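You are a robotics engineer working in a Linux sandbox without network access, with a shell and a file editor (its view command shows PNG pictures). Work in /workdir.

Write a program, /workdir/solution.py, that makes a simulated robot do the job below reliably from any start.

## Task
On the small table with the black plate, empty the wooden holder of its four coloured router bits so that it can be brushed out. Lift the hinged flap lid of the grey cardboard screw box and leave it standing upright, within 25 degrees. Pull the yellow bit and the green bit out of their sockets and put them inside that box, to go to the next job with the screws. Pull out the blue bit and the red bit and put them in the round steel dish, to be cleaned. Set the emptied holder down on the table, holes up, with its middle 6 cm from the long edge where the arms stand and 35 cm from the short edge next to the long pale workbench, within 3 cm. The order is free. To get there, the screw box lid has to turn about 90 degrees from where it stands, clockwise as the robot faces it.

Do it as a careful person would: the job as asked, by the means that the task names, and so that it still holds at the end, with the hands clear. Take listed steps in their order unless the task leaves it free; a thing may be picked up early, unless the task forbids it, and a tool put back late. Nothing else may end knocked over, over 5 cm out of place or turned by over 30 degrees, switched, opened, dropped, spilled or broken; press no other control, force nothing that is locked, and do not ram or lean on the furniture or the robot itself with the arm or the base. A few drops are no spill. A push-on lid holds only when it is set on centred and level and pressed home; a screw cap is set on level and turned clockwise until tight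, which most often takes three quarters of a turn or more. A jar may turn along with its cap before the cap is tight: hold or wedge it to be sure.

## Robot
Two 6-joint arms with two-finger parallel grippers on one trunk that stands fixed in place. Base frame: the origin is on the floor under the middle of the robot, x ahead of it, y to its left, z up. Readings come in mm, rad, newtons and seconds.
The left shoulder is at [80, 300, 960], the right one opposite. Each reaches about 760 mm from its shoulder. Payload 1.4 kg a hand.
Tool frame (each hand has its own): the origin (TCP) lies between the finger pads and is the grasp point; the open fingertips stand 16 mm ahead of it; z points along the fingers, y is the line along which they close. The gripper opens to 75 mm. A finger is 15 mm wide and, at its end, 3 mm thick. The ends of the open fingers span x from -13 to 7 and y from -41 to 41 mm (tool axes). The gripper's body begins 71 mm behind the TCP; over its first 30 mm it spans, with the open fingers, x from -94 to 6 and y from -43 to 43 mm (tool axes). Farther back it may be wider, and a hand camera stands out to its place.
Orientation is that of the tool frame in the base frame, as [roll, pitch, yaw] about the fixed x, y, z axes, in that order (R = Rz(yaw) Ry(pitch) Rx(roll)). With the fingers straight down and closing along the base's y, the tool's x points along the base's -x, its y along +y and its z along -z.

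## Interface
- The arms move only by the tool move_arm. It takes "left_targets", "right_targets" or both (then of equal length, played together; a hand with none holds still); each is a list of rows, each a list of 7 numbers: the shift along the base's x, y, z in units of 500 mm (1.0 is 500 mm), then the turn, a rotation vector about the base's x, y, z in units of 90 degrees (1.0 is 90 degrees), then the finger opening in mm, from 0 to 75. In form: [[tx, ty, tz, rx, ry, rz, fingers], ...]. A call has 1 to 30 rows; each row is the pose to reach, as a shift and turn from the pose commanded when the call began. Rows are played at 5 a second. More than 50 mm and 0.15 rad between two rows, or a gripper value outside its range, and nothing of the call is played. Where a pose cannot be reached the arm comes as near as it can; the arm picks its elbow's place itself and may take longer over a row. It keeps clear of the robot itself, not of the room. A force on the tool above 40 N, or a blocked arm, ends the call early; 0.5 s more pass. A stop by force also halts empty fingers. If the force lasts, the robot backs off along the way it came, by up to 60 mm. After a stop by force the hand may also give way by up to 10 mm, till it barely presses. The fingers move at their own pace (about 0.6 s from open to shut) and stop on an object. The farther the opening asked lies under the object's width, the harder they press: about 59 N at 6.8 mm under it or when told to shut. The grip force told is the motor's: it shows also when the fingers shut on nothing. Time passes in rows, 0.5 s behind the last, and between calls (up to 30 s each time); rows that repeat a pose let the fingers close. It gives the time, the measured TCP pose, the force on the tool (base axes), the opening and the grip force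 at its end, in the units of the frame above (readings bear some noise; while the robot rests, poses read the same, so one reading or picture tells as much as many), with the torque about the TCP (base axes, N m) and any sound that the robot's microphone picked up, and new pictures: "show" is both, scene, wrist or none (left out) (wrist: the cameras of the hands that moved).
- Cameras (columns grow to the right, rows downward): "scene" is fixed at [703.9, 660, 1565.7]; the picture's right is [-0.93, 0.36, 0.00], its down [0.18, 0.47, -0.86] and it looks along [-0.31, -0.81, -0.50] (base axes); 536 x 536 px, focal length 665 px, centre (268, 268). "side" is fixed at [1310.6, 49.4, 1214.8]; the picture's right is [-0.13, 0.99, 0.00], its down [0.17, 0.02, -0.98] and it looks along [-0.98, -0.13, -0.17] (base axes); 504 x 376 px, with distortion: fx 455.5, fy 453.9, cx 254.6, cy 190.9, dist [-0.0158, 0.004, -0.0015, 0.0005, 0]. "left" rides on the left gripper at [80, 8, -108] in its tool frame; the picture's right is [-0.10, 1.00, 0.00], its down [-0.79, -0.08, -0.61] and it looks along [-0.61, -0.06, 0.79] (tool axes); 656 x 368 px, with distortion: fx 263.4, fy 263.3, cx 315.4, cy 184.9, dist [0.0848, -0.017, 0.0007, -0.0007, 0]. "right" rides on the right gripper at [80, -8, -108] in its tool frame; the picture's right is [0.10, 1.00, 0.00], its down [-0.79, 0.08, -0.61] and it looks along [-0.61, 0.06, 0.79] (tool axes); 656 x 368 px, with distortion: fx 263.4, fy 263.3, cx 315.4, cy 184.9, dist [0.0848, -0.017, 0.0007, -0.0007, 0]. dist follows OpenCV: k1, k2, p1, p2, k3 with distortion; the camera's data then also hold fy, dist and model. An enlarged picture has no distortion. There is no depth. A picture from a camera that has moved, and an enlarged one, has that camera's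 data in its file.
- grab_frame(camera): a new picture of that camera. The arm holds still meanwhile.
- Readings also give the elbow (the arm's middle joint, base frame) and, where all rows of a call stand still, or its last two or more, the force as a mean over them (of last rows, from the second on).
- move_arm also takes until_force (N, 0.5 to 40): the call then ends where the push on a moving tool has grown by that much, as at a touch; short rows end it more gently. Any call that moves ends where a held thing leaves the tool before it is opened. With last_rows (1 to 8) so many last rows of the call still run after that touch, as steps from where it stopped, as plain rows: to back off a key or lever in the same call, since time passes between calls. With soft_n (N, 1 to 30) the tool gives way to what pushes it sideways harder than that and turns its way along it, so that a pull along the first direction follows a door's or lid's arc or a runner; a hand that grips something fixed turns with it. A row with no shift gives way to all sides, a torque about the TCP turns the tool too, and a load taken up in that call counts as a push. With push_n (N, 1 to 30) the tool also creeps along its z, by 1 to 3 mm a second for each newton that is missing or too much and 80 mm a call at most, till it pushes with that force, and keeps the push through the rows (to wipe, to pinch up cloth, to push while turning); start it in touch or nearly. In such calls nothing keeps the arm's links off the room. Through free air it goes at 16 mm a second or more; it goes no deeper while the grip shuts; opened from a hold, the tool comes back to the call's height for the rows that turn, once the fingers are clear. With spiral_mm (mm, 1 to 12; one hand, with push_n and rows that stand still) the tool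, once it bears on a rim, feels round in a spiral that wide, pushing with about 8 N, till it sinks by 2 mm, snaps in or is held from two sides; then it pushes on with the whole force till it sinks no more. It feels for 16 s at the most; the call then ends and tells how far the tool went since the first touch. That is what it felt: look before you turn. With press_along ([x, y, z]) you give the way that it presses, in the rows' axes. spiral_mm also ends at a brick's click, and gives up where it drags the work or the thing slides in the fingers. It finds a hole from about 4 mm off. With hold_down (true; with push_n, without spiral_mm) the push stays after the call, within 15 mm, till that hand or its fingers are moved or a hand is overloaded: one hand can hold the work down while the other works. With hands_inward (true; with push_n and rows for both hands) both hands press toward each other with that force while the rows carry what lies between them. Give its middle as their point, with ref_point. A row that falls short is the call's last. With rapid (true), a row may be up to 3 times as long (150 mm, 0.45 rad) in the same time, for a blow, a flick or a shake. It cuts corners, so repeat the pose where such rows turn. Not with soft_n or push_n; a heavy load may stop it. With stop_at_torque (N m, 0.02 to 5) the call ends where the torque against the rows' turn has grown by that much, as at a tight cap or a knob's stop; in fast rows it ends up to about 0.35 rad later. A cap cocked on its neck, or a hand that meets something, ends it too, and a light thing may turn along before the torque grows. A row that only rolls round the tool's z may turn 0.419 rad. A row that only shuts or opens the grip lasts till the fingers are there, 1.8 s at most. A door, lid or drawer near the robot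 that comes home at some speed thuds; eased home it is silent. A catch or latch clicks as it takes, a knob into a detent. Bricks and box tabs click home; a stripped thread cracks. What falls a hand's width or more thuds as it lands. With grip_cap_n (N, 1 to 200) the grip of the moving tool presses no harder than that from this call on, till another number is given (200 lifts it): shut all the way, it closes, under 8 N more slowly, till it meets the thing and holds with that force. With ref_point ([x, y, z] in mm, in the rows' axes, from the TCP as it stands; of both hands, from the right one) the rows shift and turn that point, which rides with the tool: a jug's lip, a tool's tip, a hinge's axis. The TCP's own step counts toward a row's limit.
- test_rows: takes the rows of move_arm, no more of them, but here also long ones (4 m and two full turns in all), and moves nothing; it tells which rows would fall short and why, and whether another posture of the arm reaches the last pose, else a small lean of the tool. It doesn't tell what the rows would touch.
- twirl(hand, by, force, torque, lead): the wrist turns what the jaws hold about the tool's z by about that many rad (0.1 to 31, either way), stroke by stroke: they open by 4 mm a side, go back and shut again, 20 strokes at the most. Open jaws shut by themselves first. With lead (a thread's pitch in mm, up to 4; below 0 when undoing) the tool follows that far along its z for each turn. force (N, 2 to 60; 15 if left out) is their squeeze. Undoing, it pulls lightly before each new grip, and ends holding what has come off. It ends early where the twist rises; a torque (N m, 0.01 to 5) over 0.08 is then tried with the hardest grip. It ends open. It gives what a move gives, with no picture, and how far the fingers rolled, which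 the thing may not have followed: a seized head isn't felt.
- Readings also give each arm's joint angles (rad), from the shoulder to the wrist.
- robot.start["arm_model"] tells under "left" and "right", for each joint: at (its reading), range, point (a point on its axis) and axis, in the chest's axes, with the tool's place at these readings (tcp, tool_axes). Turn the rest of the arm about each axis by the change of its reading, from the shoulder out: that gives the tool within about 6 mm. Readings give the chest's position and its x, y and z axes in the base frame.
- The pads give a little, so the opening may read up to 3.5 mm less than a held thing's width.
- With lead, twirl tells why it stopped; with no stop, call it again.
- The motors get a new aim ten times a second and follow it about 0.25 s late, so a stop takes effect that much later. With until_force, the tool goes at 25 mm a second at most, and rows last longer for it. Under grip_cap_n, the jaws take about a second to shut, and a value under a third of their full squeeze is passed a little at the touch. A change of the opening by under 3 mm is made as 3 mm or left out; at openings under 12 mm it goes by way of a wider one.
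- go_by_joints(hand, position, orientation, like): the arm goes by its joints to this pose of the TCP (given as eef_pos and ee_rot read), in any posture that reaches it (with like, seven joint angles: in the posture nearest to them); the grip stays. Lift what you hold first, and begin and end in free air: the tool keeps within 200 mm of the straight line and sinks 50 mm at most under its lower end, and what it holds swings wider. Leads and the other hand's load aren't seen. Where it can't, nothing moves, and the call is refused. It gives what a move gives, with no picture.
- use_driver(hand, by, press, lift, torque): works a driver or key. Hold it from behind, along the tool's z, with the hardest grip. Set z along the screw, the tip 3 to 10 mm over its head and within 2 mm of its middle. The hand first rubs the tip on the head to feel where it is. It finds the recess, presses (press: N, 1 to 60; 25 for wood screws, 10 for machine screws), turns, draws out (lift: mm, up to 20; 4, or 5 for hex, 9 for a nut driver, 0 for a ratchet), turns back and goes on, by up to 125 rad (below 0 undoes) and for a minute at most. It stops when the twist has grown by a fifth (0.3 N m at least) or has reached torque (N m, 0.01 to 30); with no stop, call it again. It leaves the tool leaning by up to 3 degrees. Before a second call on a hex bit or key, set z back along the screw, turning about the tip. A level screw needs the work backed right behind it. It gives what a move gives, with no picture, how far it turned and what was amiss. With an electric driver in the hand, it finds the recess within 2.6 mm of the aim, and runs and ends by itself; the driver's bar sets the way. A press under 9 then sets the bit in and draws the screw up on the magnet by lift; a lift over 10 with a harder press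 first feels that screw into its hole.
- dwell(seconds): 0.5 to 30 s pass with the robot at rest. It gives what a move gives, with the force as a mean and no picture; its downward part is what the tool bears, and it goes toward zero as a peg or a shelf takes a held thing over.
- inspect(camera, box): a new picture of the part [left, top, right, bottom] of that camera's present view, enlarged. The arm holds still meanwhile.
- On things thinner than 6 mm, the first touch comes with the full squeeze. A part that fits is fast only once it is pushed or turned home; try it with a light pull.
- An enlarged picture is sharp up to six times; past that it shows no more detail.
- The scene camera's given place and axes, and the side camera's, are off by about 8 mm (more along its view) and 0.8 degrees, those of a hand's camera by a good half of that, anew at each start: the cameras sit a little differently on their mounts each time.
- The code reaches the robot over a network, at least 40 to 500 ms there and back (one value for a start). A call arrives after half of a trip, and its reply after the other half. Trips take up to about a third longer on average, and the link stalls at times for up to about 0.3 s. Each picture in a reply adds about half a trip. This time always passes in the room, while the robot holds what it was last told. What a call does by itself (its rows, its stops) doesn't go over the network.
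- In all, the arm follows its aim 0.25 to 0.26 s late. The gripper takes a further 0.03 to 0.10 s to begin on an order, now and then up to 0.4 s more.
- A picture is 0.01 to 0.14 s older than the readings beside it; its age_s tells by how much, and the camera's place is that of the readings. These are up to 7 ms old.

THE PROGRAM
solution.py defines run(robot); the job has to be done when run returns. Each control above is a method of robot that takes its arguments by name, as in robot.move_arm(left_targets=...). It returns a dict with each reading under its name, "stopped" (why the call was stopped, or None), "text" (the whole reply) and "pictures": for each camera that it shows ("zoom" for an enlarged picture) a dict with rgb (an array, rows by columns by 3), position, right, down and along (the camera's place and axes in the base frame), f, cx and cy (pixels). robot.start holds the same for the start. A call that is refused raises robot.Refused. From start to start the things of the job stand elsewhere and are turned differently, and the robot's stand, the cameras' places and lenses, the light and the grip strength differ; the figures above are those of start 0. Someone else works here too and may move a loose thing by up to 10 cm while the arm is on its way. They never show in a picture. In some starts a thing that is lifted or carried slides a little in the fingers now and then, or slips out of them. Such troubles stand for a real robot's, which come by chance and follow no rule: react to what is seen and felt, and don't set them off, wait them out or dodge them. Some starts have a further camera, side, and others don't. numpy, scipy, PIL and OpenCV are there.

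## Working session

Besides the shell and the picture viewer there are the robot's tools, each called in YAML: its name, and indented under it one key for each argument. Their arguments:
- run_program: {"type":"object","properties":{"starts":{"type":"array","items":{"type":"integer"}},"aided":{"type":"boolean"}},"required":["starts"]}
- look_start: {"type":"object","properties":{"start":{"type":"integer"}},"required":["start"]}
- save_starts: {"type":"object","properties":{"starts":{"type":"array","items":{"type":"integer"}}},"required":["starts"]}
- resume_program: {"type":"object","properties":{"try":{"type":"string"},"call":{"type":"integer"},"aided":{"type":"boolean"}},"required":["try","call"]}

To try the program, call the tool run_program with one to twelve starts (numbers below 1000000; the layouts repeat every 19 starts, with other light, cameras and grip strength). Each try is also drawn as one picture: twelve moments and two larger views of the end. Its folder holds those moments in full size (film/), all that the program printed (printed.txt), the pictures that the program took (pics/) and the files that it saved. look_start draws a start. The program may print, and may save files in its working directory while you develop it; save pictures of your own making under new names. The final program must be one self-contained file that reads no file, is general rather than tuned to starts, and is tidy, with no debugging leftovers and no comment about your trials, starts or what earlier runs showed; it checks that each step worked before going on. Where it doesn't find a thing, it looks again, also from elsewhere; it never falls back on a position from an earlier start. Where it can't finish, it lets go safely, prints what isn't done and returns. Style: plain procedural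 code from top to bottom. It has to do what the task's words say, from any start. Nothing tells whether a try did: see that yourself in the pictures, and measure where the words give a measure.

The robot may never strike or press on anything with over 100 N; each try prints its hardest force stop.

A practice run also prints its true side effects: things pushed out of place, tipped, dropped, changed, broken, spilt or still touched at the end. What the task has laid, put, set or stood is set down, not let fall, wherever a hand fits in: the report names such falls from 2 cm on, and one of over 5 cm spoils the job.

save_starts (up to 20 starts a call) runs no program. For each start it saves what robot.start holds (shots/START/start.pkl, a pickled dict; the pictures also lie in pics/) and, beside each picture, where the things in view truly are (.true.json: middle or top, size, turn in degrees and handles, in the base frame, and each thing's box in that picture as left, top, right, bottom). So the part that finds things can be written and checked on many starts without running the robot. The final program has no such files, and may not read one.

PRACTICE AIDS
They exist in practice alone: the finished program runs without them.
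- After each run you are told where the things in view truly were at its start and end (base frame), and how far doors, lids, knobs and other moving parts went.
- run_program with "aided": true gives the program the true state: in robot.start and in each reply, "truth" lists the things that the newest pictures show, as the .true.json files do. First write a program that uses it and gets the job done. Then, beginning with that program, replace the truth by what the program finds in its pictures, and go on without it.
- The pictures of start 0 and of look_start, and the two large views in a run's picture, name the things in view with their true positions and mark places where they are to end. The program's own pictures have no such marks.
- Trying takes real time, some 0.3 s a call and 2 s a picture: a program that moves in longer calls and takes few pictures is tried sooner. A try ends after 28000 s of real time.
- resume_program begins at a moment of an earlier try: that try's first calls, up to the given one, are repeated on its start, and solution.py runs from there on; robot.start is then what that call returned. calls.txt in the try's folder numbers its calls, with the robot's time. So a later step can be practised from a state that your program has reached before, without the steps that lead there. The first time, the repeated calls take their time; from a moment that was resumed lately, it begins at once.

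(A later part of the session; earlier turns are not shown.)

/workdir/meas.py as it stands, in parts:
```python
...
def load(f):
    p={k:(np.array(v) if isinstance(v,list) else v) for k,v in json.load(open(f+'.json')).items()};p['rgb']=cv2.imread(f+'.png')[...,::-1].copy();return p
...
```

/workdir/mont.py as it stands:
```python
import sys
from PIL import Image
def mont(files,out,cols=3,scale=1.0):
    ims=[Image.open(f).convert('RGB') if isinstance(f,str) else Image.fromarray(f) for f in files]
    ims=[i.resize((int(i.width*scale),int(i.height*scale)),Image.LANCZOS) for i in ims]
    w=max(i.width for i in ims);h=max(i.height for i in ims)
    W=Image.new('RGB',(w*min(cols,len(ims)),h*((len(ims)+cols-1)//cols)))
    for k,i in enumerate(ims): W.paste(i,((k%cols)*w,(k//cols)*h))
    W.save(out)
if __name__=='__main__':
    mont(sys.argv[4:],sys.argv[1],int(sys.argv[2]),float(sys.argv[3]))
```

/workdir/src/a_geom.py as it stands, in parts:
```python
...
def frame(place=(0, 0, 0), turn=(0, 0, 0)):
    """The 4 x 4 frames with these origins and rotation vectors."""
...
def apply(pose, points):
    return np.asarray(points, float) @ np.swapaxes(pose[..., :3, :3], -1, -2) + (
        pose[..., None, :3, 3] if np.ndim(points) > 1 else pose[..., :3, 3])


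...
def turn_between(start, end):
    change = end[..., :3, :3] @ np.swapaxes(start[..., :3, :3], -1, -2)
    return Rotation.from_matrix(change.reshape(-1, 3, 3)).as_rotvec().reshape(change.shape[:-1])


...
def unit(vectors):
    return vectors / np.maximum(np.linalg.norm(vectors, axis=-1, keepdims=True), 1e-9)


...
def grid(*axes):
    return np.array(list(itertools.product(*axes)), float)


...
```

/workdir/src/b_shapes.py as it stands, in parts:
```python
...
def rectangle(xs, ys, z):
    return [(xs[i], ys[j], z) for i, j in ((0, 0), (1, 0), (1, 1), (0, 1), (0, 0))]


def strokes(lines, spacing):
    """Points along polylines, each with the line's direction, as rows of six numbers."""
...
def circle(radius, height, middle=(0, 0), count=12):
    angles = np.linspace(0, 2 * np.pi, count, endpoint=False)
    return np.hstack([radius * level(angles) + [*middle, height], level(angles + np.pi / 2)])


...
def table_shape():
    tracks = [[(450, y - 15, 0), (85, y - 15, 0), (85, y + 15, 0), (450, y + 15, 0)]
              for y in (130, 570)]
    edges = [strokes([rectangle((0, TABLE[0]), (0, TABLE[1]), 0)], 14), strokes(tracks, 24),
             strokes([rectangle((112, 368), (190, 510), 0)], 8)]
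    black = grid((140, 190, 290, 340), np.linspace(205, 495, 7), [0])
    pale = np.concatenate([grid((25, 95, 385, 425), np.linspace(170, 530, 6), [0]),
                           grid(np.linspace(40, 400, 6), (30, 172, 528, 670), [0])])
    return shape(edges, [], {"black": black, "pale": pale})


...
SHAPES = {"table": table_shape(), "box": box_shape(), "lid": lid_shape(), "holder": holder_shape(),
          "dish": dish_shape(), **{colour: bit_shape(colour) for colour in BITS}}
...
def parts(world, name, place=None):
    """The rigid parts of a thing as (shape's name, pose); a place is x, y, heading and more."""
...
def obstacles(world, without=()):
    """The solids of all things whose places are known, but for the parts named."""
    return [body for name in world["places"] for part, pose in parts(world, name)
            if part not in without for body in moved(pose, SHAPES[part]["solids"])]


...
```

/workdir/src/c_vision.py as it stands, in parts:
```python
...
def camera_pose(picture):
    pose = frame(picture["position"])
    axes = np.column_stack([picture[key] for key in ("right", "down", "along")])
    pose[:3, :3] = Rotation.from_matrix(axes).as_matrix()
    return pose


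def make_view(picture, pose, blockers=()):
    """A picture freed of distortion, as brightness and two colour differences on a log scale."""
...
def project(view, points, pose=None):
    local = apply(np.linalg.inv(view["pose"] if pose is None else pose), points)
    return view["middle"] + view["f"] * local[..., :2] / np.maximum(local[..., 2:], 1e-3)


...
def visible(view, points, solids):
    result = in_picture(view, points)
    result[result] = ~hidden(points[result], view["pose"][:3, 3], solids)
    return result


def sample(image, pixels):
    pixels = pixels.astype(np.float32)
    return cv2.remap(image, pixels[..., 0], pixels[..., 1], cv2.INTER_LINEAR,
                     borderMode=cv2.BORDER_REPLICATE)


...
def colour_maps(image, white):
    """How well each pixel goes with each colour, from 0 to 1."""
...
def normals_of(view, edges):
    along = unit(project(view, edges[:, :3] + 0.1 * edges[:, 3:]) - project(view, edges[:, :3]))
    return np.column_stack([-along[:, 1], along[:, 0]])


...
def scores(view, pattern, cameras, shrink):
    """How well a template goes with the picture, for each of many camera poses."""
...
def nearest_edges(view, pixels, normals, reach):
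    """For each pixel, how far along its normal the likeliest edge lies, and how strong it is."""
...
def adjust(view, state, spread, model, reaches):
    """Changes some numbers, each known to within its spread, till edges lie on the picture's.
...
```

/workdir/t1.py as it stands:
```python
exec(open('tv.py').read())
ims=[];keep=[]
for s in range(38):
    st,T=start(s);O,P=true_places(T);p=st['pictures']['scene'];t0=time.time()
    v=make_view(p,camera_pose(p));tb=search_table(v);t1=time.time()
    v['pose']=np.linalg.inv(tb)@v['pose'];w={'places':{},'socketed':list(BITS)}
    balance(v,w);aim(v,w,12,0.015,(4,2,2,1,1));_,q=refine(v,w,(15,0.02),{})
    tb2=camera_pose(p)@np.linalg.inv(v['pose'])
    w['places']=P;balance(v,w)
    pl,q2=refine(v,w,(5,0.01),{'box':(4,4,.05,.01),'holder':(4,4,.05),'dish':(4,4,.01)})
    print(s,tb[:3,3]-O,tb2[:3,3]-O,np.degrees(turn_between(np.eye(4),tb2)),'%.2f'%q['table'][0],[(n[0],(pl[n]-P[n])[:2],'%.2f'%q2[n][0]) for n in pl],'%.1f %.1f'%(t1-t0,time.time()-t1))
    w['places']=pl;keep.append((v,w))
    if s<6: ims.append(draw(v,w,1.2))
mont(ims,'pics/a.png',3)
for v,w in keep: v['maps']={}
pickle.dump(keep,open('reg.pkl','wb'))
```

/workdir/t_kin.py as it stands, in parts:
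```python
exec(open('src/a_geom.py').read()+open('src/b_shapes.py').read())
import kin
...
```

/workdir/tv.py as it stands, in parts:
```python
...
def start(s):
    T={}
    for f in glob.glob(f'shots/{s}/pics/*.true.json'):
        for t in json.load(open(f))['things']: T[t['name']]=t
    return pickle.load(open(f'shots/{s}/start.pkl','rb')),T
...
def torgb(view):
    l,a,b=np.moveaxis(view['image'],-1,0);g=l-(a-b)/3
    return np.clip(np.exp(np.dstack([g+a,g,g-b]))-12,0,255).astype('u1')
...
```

```bash
cd /workdir; python - <<'EOF'
import re
s=open('src/b_shapes.py').read()
s=s.replace('''    tracks = [[(450, y - 15, 0), (85, y - 15, 0), (85, y + 15, 0), (450, y + 15, 0)]
              for y in (130, 570)]
    edges = [strokes([rectangle((0, TABLE[0]), (0, TABLE[1]), 0)], 14), strokes(tracks, 24),
             strokes([rectangle((112, 368), (190, 510), 0)], 8)]''','''    tracks = [[(450, y - 13.5, 0), (85, y - 13.5, 0), (85, y + 13.5, 0), (450, y + 13.5, 0)]
              for y in (129.6, 569)]
    edges = [strokes([rectangle((-3, TABLE[0]), (-2, TABLE[1] + 1), 0)], 14), strokes(tracks, 24),
             strokes([rectangle((112.6, 367.6), (190.3, 509), 0)], 8)]''')
open('src/b_shapes.py','w').write(s)
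EOF
python t1.py | cut -c1-220 | awk 'NR%4==0'
cat > t3.py <<'EOF'
exec(open('tv.py').read())
keep=pickle.load(open('reg.pkl','rb'))
D={}
for s,(v,w) in enumerate(keep):
    sol=obstacles(w)
    for n in ['table',*w['places']]:
        for part,pose in parts(w,n):
            for c,sp in SHAPES[part]['patches'].items():
                p=apply(pose,sp);p=p[visible(v,p,sol)]
                if len(p): D.setdefault((part,c),[]).append(sample(v['image'],project(v,p)[None])[0])
                if len(p): D[part,c][-1]=D[part,c][-1]-v['white']
print(np.percentile([v['white'] for v,w in keep],[0,10,50,90,100],axis=0).T)
for k,x in D.items():
    x=np.concatenate(x);print(k,len(x),*np.percentile(x,[5,20,50,80,95],axis=0).T,'%.2f'%colour_maps(x,np.zeros(3))[k[1]].mean())
EOF
python t3.py
```

```text
3 [-15.   0.   0.] [-10.14   1.97   1.24] [ 0.18 -0.15  0.66] 0.68 [('b', array([0.92, 0.66]), '0.83'), ('h', array([0.55, 0.9 ]), '0.83'), ('d', array([-0.26,  0.77]), '0.74')] 0.2 0.1
7 [-25.  10.   0.] [-18.12   6.69  -3.93] [-0.04  0.73  0.14] 0.74 [('b', array([ 0.88, -0.19]), '0.79'), ('h', array([ 0.1 , -1.02]), '0.85'), ('d', array([1.29, 1.92]), '0.83')] 0.3 0.1
11 [5. 0. 0.] [-0.09  2.81 -1.53] [ 0.18 -0.61 -0.69] 0.87 [('b', array([0.62, 0.24]), '0.86'), ('h', array([0.47, 0.17]), '0.87'), ('d', array([1.62, 0.03]), '0.78')] 0.3 0.1
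15 [-22.21  11.68   0.  ] [-11.03   3.94   3.59] [-0.09  0.57 -0.54] 0.72 [('b', array([0.1 , 0.86]), '0.86'), ('h', array([ 0.38, -0.19]), '0.86'), ('d', array([-0.13,  0.5 ]), '0.77')] 0.2 0.1
19 [  5. -10.   0.] [  5.79 -14.22   0.14] [-0.51 -0.23  0.38] 0.88 [('b', array([0.03, 0.48]), '0.85'), ('h', array([0.32, 0.1 ]), '0.86'), ('d', array([1.32, 1.82]), '0.83')] 0.3 0.1
23 [-22.21  11.68   0.  ] [-13.27   4.29  -1.47] [-0.31 -0.03 -0.72] 0.64 [('b', array([1.08, 1.05]), '0.83'), ('h', array([6.05, 0.6 ]), '0.82'), ('d', array([ 0.55, -2.67]), '0.82')] 0.3 0.1
27 [-12.21  11.68   0.  ] [-7.67 -0.14  5.55] [-0.85 -0.9  -0.91] 0.64 [('b', array([2.18, 1.09]), '0.85'), ('h', array([ 5.84, -1.05]), '0.85'), ('d', array([0.91, 0.04]), '0.82')] 0.3 0.1
31 [  5. -10.   0.] [ 4.88 -1.6  10.29] [-0.95 -0.06 -0.88] 0.87 [('b', array([ 0.42, -0.09]), '0.85'), ('h', array([ 0.46, -0.08]), '0.89'), ('d', array([2.46, 1.63]), '0.83')] 0.3 0.1
35 [5. 0. 0.] [  0.88   2.73 -21.24] [ 0.45 -0.36  0.2 ] 0.86 [('b', array([0.05, 0.02]), '0.88'), ('h', array([ 0.71, -0.12]), '0.86'), ('d', array([1.7 , 1.99]), '0.81')] 0.3 0.1
[[ 4.76  4.82  4.97  5.07  5.13]
 [ 0.02  0.04  0.09  0.12  0.15]
 [-0.04  0.02  0.06  0.11  0.13]]
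('table', 'black') 911 [-2.11 -1.88 -1.62 -1.33 -0.27] [-0.16 -0.12 -0.09 -0.04  0.01] [-0.14 -0.09 -0.05 -0.01  0.05] 0.91
('table', 'pale') 1615 [-0.75 -0.18  0.01  0.14  0.28] [-0.06 -0.02  0.    0.02  0.07] [-0.06 -0.02  0.    0.03  0.1 ] 0.91
('box', 'grey') 296 [-1.07 -0.86 -0.56  0.3   0.58] [-0.12 -0.08 -0.    0.04  0.07] [-0.06 -0.03  0.06  0.1   0.14] 0.89
('box', 'black') 92 [-2.44 -1.98 -1.19 -0.77  0.2 ] [-0.15 -0.09 -0.05  0.02  0.09] [-0.09 -0.05  0.    0.09  0.16] 0.78
('lid', 'blue') 228 [-0.38 -0.28 -0.14  0.08  0.23] [-0.34 -0.29 -0.23 -0.18 -0.15] [-0.28 -0.23 -0.19 -0.14 -0.1 ] 0.33
('lid', 'grey') 228 [-0.05  0.01  0.09  0.2   0.31] [-0.11 -0.09 -0.07 -0.05 -0.04] [-0.06 -0.03  0.    0.02  0.04] 1.00
('holder', 'wood') 534 [-1.27 -0.77 -0.3  -0.07  0.13] [0.04 0.09 0.13 0.17 0.24] [0.11 0.17 0.22 0.28 0.34] 0.70
('red', 'red') 417 [-1.46 -1.27 -0.56 -0.32 -0.17] [0.16 0.27 0.44 0.81 0.93] [0.01 0.08 0.15 0.22 0.37] 0.41
('blue', 'blue') 326 [-1.36 -1.12 -0.57 -0.31 -0.11] [-0.24 -0.11 -0.01  0.05  0.14] [-0.34 -0.21 -0.09  0.02  0.09] 0.10
('green', 'green') 426 [-1.43 -0.99 -0.43 -0.21  0.04] [-0.51 -0.25 -0.1  -0.03  0.02] [0.   0.07 0.21 0.34 0.48] 0.15
('yellow', 'yellow') 511 [-1.19 -0.75 -0.4  -0.05  0.25] [-0.04  0.05  0.16  0.23  0.29] [0.01 0.15 0.49 0.88 1.18] 0.31
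```

```bash
cd /workdir; ls runs/004_start3 runs/004_start3/pics runs/002_start2/pics runs/003_start2/pics | tr '\n' ' '; cat runs/004_start3/pics/$(ls runs/004_start3/pics | grep right.json | head -2 | tail -1); cat ov.py fing.py
```

```text
runs/002_start2/pics: 000_left.json 000_left.png 000_right.json 000_right.png 000_scene.json 000_scene.png 000_side.json 000_side.png 001_zoom.json 001_zoom.png 002_zoom.json 002_zoom.png 003_zoom.json 003_zoom.png 004_zoom.json 004_zoom.png 005_zoom.json 005_zoom.png 006_zoom.json 006_zoom.png 008_right.json 008_right.png 009_right.json 009_right.png 009_scene.json 009_scene.png 010_right.json 010_right.png 010_scene.json 010_scene.png 011_right.json 011_right.png 011_scene.json 011_scene.png 012_right.json 012_right.png 013_right.json 013_right.png 014_zoom.json 014_zoom.png 015_right.json 015_right.png 016_right.json 016_right.png 016_scene.json 016_scene.png  runs/003_start2/pics: 000_left.json 000_left.png 000_right.json 000_right.png 000_scene.json 000_scene.png 000_side.json 000_side.png 003_right.json 003_right.png 005_zoom.json 005_zoom.png 006_zoom.json 006_zoom.png 007_right.json 007_right.png 008_zoom.json 008_zoom.png 011_right.json 011_right.png 012_zoom.json 012_zoom.png 013_zoom.json 013_zoom.png 014_right.json 014_right.png 015_zoom.json 015_zoom.png  runs/004_start3: calls.txt film film.png log.txt pics printed.txt solution.py  runs/004_start3/pics: 000_left.json 000_left.png 000_right.json 000_right.png 000_scene.json 000_scene.png 000_side.json 000_side.png 002_right.json 002_right.png 042_right.json 042_right.png 043_right.json 043_right.png 045_right.json 045_right.png 046_right.json 046_right.png {"position": [382.3, -162.1, 1063.8], "right": [-0.4891, 0.8714, -0.0371], "down": [0.3767, 0.2495, 0.8922], "along":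 [0.7867, 0.4224, -0.4502], "f": 263.4, "cx": 315.4, "cy": 184.9, "fy": 263.3, "dist": [0.0848, -0.017, 0.0007, -0.0007, 0], "model": "radial", "age_s": 0.03}from meas import *
from mont import mont
def projd(p,X,d=np.zeros(6)):
    M=np.array([p['right'],p['down'],p['along']])@Rot.from_rotvec(d[:3]).as_matrix()
    c=(np.asarray(X,float)-p['position']-d[3:])@M.T
    x=c[...,:2]/c[...,2:];r2=(x*x).sum(-1,keepdims=True);k=p.get('dist',np.zeros(5))
    return np.array([p['cx'],p['cy']])+p['f']*x*(1+k[0]*r2+k[1]*r2*r2),(c[...,2]>10)&(r2[...,0]<2.5)
def boxe(C,yaw,h):
    R=Rot.from_euler('z',yaw,degrees=True).as_matrix();E=[]
    for a in range(3):
        for s in(-1,1):
            for t in(-1,1):
                v=np.zeros((60,3));v[:,a]=np.linspace(-1,1,60);v[:,(a+1)%3]=s;v[:,(a+2)%3]=t;E.append((v*h)@R.T+C)
    return np.concatenate(E)
if __name__!="__main__": raise_=0
ims=[]
for run,h,b,yb,dish,tb in(('004_start3',(489,-105,895),(628,-195,912),64,(564,124),(360,-250)),('004_start28',(539,-205,895),(741,-276,912),-112,(615,-37),(410,-350))):
  import glob
  fs=sorted(glob.glob(f'runs/{run}/pics/*_right.png'))
  for f in (fs[1],fs[3],fs[-1]):
    p=load(f[:-4]);t=np.linspace(0,6.28,200)
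    X=np.r_[boxe(h,0,[22,70,15]),boxe(b,yb,[40.5,57.5,32]),np.c_[dish[0]+70*np.cos(t),dish[1]+70*np.sin(t),0*t+921],boxe((tb[0]+220,tb[1]+350,880),0,[220,350,0])]
    uv,ok=projd(p,X);im=p['rgb'].copy()
    for u in uv[ok]: cv2.circle(im,(int(u[0]),int(u[1])),1,(0,255,255),-1)
    ims.append(im)
mont(ims,'pics/a.png',3)
import pickle,numpy as np,cv2
from scipy.spatial.transform import Rotation as Rot
from ov import projd
from mont import mont
out=pickle.load(open('runs/002_start2/out.pkl','rb')) if 0 else pickle.load(open('runs/003_start2/out.pkl','rb'))
ims=[]
for o in (out[0],out[3]):
    p=o['pictures']['right'];P=np.array(o['right_eef_pos']);R=Rot.from_euler('xyz',o['right_ee_rot']).as_matrix();g=o['right_finger_gap']
    print((p['position']-P)@R,np.array([p['right'],p['down'],p['along']])@R)
    im=(255*(p['rgb']/255.)**0.6).astype('u1');S=3
    im=cv2.resize(im,None,fx=S,fy=S,interpolation=cv2.INTER_CUBIC)
    for s in(-1,1):
        for L in ([(6.5,0,16),(6.5,0,-20),(6.5,3.5,-63)],[(6.5,2,16),(6.5,7,-13),(6.5,25.5,-55),(6.5,25.5,-70)],[(6.5,0,16),(-4.5,0,16),(-29.5,0,-13),(-44.5,.5,-27),(-64.5,1.5,-42),(-94.5,2.5,-53)]):
            L=np.array(L,float);L[:,1]=s*(L[:,1]+g/2)
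            X=np.concatenate([np.linspace(a,b,12) for a,b in zip(L,L[1:])])
            uv,ok=projd(p,X@R.T+P)
            for u in uv: cv2.circle(im,(int((u[0]+.0)*S),int((u[1]+.0)*S)),1,(255,0,0),-1)
    ims.append(im[120*S:,40*S:570*S])
mont(ims,'pics/a.png',1)
```

```bash
cd /workdir; cat >> tv.py <<'EOF'
from PIL import Image
def load(f):
    p=json.load(open(f+'.json'));p['rgb']=np.array(Image.open(f+'.png').convert('RGB'));return p
def readpose(o,hand):
    return frame(o[hand+'_eef_pos'],Rotation.from_euler('xyz',o[hand+'_ee_rot']).as_rotvec())
def drawE(view,E,S=1,gamma=0.6,r=6):
    im=cv2.resize((255*(torgb(view)/255.)**gamma).astype('u1'),None,fx=S,fy=S,interpolation=cv2.INTER_CUBIC)
    for u in project(view,E[:,:3]): cv2.circle(im,tuple(int(x) for x in ((u+.5)*S-.5)*8),r,(255,0,0),-1,cv2.LINE_AA,3)
    return im
EOF
cat > t4.py <<'EOF'
exec(open('tv.py').read())
def finger_edges(gap):
    lines=[[(6.5,0,16),(6.5,2,16),(6.5,7,-13),(6.5,25.5,-55)],[(6.5,0,16),(-4.5,0,16),(-29.5,0,-13),(-44.5,.5,-27)],[(6.5,0,16),(6.5,0,-13)]]
    return strokes([[(x,s*(y+gap/2),z) for x,y,z in l] for l in lines for s in (-1,1)],2)
ims=[]
for s in range(0,38,3):
  for hand in ('right','left'):
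    st,T=start(s);p=st['pictures'][hand];M=np.linalg.inv(readpose(st,hand))@camera_pose(p)
    v=make_view(p,M);E=finger_edges(st[hand+'_finger_gap'])
    def model(x):
        v['pose']=M@frame(x[:3],x[3:]);return (lambda t:project(v,E[:,:3],M@frame(t[:3],t[3:]))),normals_of(v,E)
    x,f=adjust(v,np.zeros(6),[4,4,4,.008,.008,.008],model,(10,7,5,3,2,2));model(x)
    print(s,hand,M[:3,3],np.degrees(turn_between(np.eye(4),M)),x[:3],np.degrees(x[3:]),'%.2f'%f.mean(),p['f'],p['cx'],p['cy'])
    if s in(0,3): ims.append(drawE(v,E,2)[250:,200:1100])
mont(ims,'pics/a.png',2)
EOF
python t4.py
```

```text
0 right [  79.12   -8.19 -107.1 ] [-30.56 -27.75  81.14] [-0.92 -0.87 -0.68] [0.12 0.06 0.05] 0.65 263.4 315.4 184.9
0 left [  79.76    7.54 -107.64] [-28.51 -31.44  91.75] [ 1.15 -0.66  1.96] [0.08 0.2  0.36] 0.73 263.4 315.4 184.9
3 right [  79.64   -7.23 -106.47] [-30.54 -27.64  81.17] [ 0.14  0.01 -0.61] [-0.04 -0.02  0.04] 0.39 263.4 315.4 184.9
3 left [  79.06    7.82 -108.06] [-28.36 -31.21  91.92] [ 1.8   0.31 -1.77] [-0.07  0.14  0.29] 0.54 263.4 315.4 184.9
6 right [  79.88   -6.55 -106.99] [-30.56 -27.74  81.23] [ 0.77  1.44 -2.64] [-0.14 -0.   -0.21] 0.68 263.4 315.4 184.9
6 left [  79.47    8.17 -107.61] [-28.45 -31.36  91.84] [ 0.12  1.53 -6.17] [-0.09  0.01 -0.1 ] 0.71 263.4 315.4 184.9
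9 right [  80.33   -8.26 -106.77] [-30.49 -27.73  80.91] [-1.25  0.46 -1.02] [-0.19 -0.06 -0.02] 0.75 263.4 315.4 184.9
9 left [  76.75    7.38 -104.05] [-28.46 -31.24  91.62] [ 0.02 -3.11  1.96] [ 0.14 -0.04  0.06] 0.58 263.4 315.4 184.9
12 right [  78.62   -8.15 -106.82] [-30.61 -27.68  80.97] [-1.01 -5.98  6.95] [0.05 0.08 0.1 ] 0.69 263.4 315.4 184.9
12 left [  79.9     6.98 -107.61] [-28.6  -31.34  91.74] [-0.16 -1.39 -4.71] [-0.08  0.08  0.35] 0.65 263.4 315.4 184.9
15 right [  78.74   -7.45 -106.63] [-30.58 -27.7   81.08] [-0.68 -1.18  4.27] [ 0.05 -0.07  0.09] 0.43 263.4 315.4 184.9
15 left [  79.69    7.27 -107.98] [-28.45 -31.32  91.7 ] [-2.48  1.1  -1.89] [-0.05  0.09  0.39] 0.77 263.4 315.4 184.9
18 right [  79.55   -7.27 -107.06] [-30.53 -27.55  81.14] [-0.19 -0.74  0.74] [-0.03 -0.01  0.01] 0.25 263.4 315.4 184.9
18 left [  79.52    7.44 -107.85] [-28.41 -31.22  91.85] [ 0.52 -0.19  2.51] [-0.19  0.05 -0.05] 0.75 263.4 315.4 184.9
21 right [  79.56   -8.75 -106.63] [-30.68 -27.79  81.14] [-1.23  3.18  0.39] [-0.23  0.07  0.27] 0.77 263.4 315.4 184.9
21 left [  74.46    7.42 -100.51] [-28.49 -31.34  91.88] [ 1.74 -0.8  -1.9 ] [0.14 0.04 0.09] 0.64 263.4 315.4 184.9
24 right [  78.75   -8.28 -106.55] [-30.55 -27.83  81.13] [ 1.08  1.29 -1.63] [-0.22  0.11  0.17] 0.40 263.4 315.4 184.9
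24 left [  78.62    7.21 -105.97] [-28.47 -31.54  91.73] [ 0.55 -1.26 -0.98] [0.04 0.09 0.17] 0.39 263.4 315.4 184.9
27 right [  79.62   -6.76 -106.61] [-30.61 -27.75  81.13] [ 0.48 -1.25  5.27] [-0.17  0.06  0.2 ] 0.54 263.4 315.4 184.9
27 left [  79.18    7.63 -108.1 ] [-28.5  -31.46  91.74] [ 2.34 -1.25 -1.68] [-0.03  0.09 -0.03] 0.73 263.4 315.4 184.9
30 right [  80.74   -7.64 -106.96] [-30.62 -27.7   81.08] [0.75 2.44 3.38] [-0.14 -0.04 -0.1 ] 0.67 263.4 315.4 184.9
30 left [  79.87    8.27 -107.68] [-28.42 -31.41  91.75] [-1.56  2.7   1.19] [-0.26  0.13  0.33] 0.70 263.4 315.4 184.9
33 right [  79.38   -7.03 -106.8 ] [-30.62 -27.64  81.21] [ 0.83 -2.18 -0.94] [ 0.14  0.05 -0.01] 0.44 263.4 315.4 184.9
33 left [  79.59    7.21 -107.67] [-28.59 -31.28  91.88] [ 1.28  0.03 -2.83] [ 0.05  0.05 -0.05] 0.53 263.4 315.4 184.9
36 right [  78.85   -8.24 -106.61] [-30.69 -27.63  80.98] [ 1.47  3.37 -1.01] [-0.18  0.01 -0.11] 0.57 263.4 315.4 184.9
36 left [  79.83    7.61 -107.78] [-28.52 -31.37  91.67] [ 1.65 -2.52 -0.62] [-0.04  0.15  0.09] 0.73 263.4 315.4 184.9
```

View /workdir/pics/a.png

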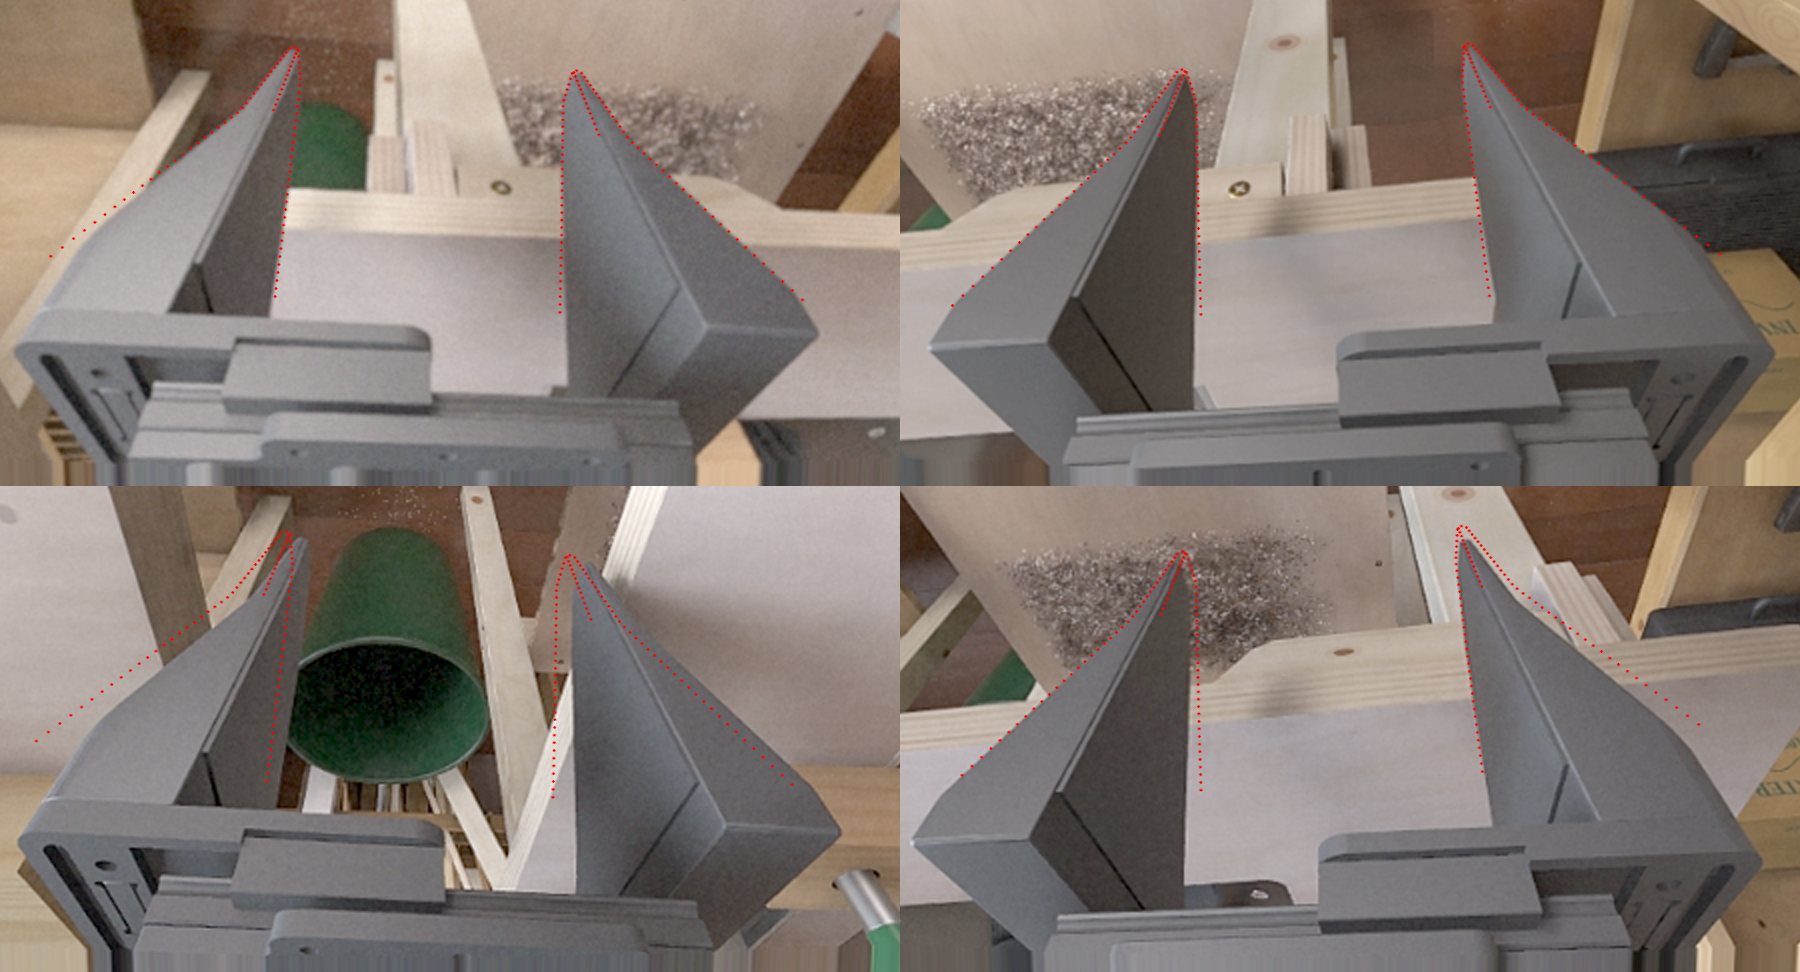

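```bash
cd /workdir; cat > t4.py <<'EOF'
exec(open('tv.py').read())
ZO=[16,8,-3,-13,-22,-40]; ZI=[16,6,-13,-27]
par=np.array([2,3.4,5.3,7,11,18.9, -4.5,-13.1,-29.5,-44.5, 16.])
def finger_edges(gap,par):
    t=par[-1]
    lines=[[(6.5,y,z if z<16 else t) for y,z in zip(par[:6],ZO)],[(6.5,0,t)]+[(x,0,z if z<16 else t) for x,z in zip(par[6:10],ZI)]]
    out=[]
    for l in lines:
        for s in(-1,1):
            l2=np.array([(x,s*(y+gap/2),z) for x,y,z in l])
            for a,b in zip(l2,l2[1:]):
                out.append(np.hstack([a+(np.arange(6)[:,None]+.5)/6*(b-a),np.tile(unit(b-a),(6,1))]))
    return np.concatenate(out)
V=[]
for s in range(38):
  for hand in ('right','left'):
    st,T=start(s);p=st['pictures'][hand];M=np.linalg.inv(readpose(st,hand))@camera_pose(p)
    V.append((make_view(p,M),M,st[hand+'_finger_gap']))
sh=grid(*[np.arange(-9,9.1,1.)]*3)
SP=np.array([3,3,4,.006,.006,.006])
for it in range(4):
    X=[];F=[];H=np.eye(len(par))*0.3;g=np.zeros(len(par));ims=[]
    for k,(v,M,gap) in enumerate(V):
        E=finger_edges(gap,par);v['pose']=M;N=normals_of(v,E)
        ch=(np.round(np.arctan2(N[:,1],N[:,0])*DIRECTIONS/np.pi)%DIRECTIONS).astype(np.int32)
        m=scores(v,(E[:,:3],ch,np.ones(len(E),np.float32)),M@frame(sh),1)-0.0005*(sh**2).sum(1);v['maps']={}
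        M1=M@frame(sh[m.argmax()])
        cam=lambda x:frame(turn=x[3:])@M1@frame(x[:3])
        def model(x):
            v['pose']=cam(x);return (lambda t:project(v,E[:,:3],cam(t))),normals_of(v,E)
        x,f=adjust(v,np.zeros(6),SP,model,(3,2,2));model(x)
        x[:3]+=sh[m.argmax()];X.append(x);F.append(f.mean())
        N=normals_of(v,E);px=project(v,E[:,:3]);o,stg=nearest_edges(v,px,N,2.5)
        Jc=np.column_stack([((project(v,E[:,:3],frame(turn=d[3:])@v['pose']@frame(d[:3]))-px)*N).sum(1)/0.01 for d in np.diag(SP)*0.01])
        Jo=np.column_stack([((project(v,finger_edges(gap,par+0.01*e)[:,:3])-px)*N).sum(1)/0.01 for e in np.eye(len(par))])
        W=stg/(1+(o/1.5)**2)**2/4
        A=(Jc.T*W)@Jc+np.eye(6);B=(Jc.T*W)@Jo;c=(Jc.T*W)@o-x/SP
        H+=(Jo.T*W)@Jo-B.T@np.linalg.solve(A,B);g+=(Jo.T*W)@o-B.T@np.linalg.solve(A,c)
        ims.append((f.mean(),drawE(v,E,2)[250:600,300:1000]))
    X=np.array(X);print(par,'\n',X.mean(0)*[1,1,1,57,57,57],X.std(0)*[1,1,1,57,57,57],np.percentile(F,[0,5,20,50,100]))
    par=par+np.linalg.solve(H,g)
ims.sort(key=lambda e:e[0]);mont([i[1] for i in ims[:4]+ims[30:32]],'pics/a.png',2)
EOF
python t4.py
```

```text
[  2.    3.4   5.3   7.   11.   18.9  -4.5 -13.1 -29.5 -44.5  16. ] 
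 [-0.17 -0.21  0.6   0.    0.01 -0.01] [2.73 2.75 5.51 0.1  0.04 0.06] [0.59 0.68 0.73 0.77 0.84]
[  1.9    3.44   5.32   7.18  11.05  18.57  -4.85 -14.06 -27.2  -41.94  15.56] 
 [-0.14 -0.13  0.42  0.    0.02  0.  ] [2.65 2.75 5.78 0.12 0.05 0.07] [0.61 0.74 0.8  0.83 0.88]
[  1.83   3.48   5.34   7.24  11.11  18.54  -5.05 -14.3  -27.06 -37.22  15.53] 
 [ 0.01 -0.16  0.72  0.01  0.02  0.  ] [2.56 2.74 5.73 0.13 0.05 0.07] [0.66 0.78 0.84 0.87 0.93]
[  1.86   3.5    5.36   7.24  11.07  18.5   -4.93 -13.92 -26.82 -35.95  15.18] 
 [0.01 0.01 0.29 0.01 0.   0.  ] [2.57 2.74 5.73 0.13 0.05 0.08] [0.65 0.79 0.84 0.88 0.93]
```

View /workdir/pics/a.png

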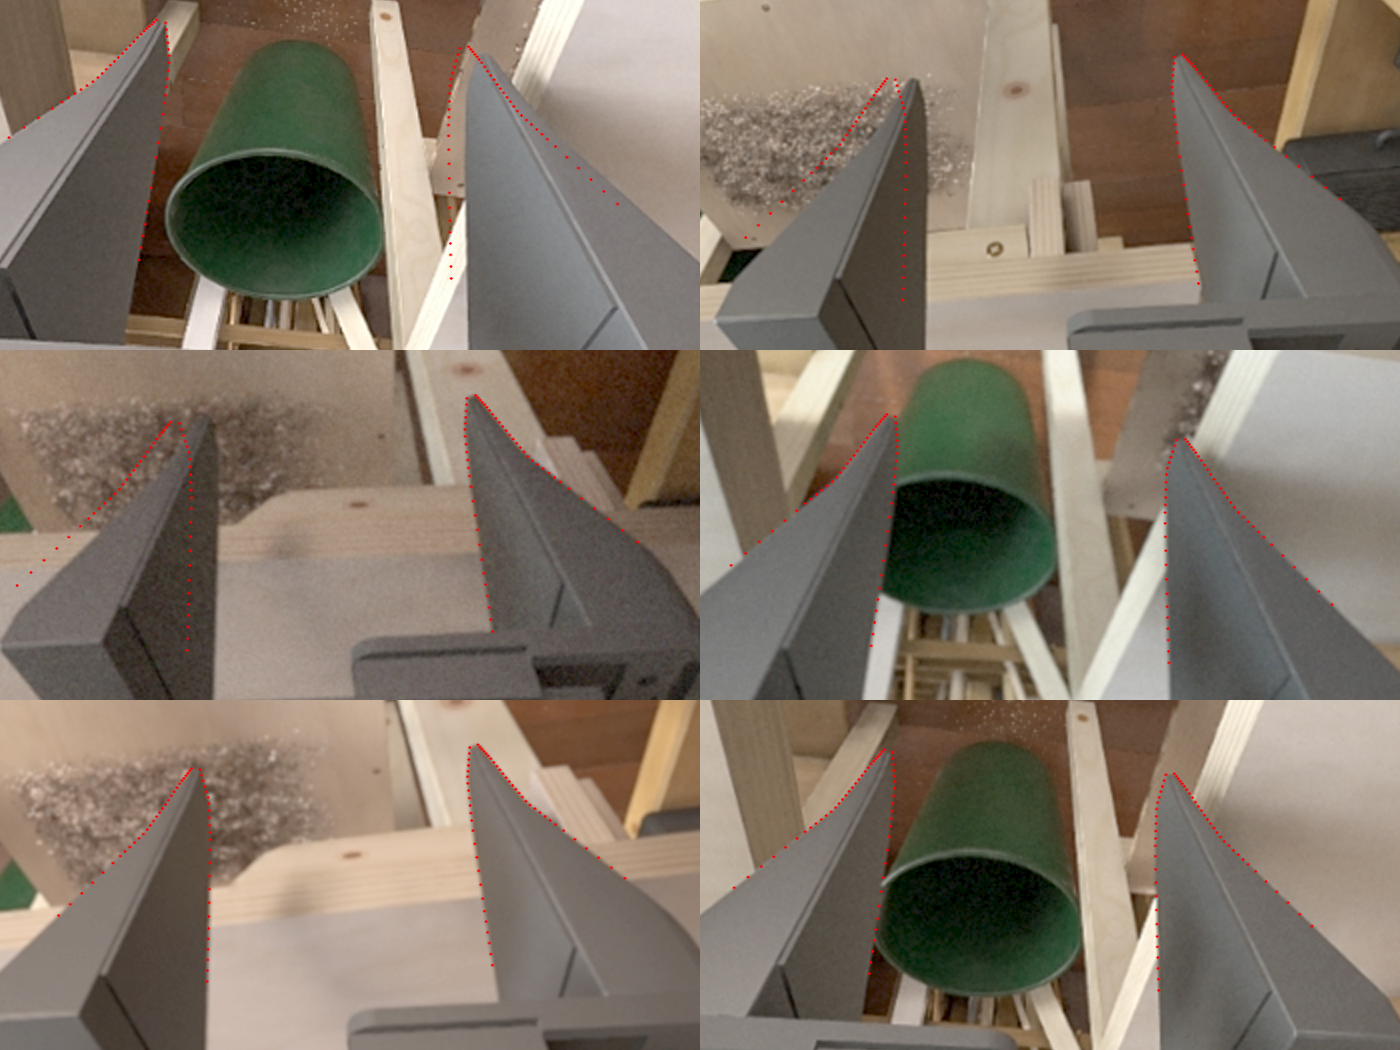

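```bash
cd /workdir; sed -i 's/^sh=.*/sh=grid(np.arange(-9,9.1,1.),np.arange(-9,9.1,1.),np.arange(-21,21.1,1.5))/; s/-0.0005\*(sh\*\*2).sum(1)/-0.003*((sh\/[2.7,2.7,6])**2).sum(1)/; s/^par=.*/par=np.array([1.9,3.5,5.4,7.2,11,18.5,-4.9,-14,-27,-37,15.6])/' t4.py; python t4.py
```

```text
[  1.9   3.5   5.4   7.2  11.   18.5  -4.9 -14.  -27.  -37.   15.6] 
 [-0.11 -0.07  0.31  0.01  0.03  0.  ] [2.58 2.69 6.53 0.13 0.05 0.08] [0.77 0.81 0.84 0.88 0.92]
[  1.86   3.49   5.36   7.23  11.05  18.5   -4.95 -13.99 -26.94 -36.05  15.32] 
 [-0.12  0.01  0.12  0.01  0.01  0.  ] [2.58 2.69 6.54 0.13 0.05 0.08] [0.78 0.81 0.84 0.88 0.93]
[  1.84   3.51   5.36   7.24  11.08  18.5   -4.96 -13.95 -26.89 -35.89  15.24] 
 [-0.12  0.02  0.06  0.01  0.01  0.  ] [2.58 2.69 6.54 0.13 0.05 0.08] [0.77 0.81 0.84 0.88 0.93]
[  1.83   3.51   5.36   7.25  11.09  18.51  -4.97 -13.93 -26.87 -35.85  15.22] 
 [-0.12  0.02  0.03  0.01  0.    0.  ] [2.58 2.7  6.55 0.13 0.05 0.08] [0.77 0.81 0.84 0.88 0.93]
```

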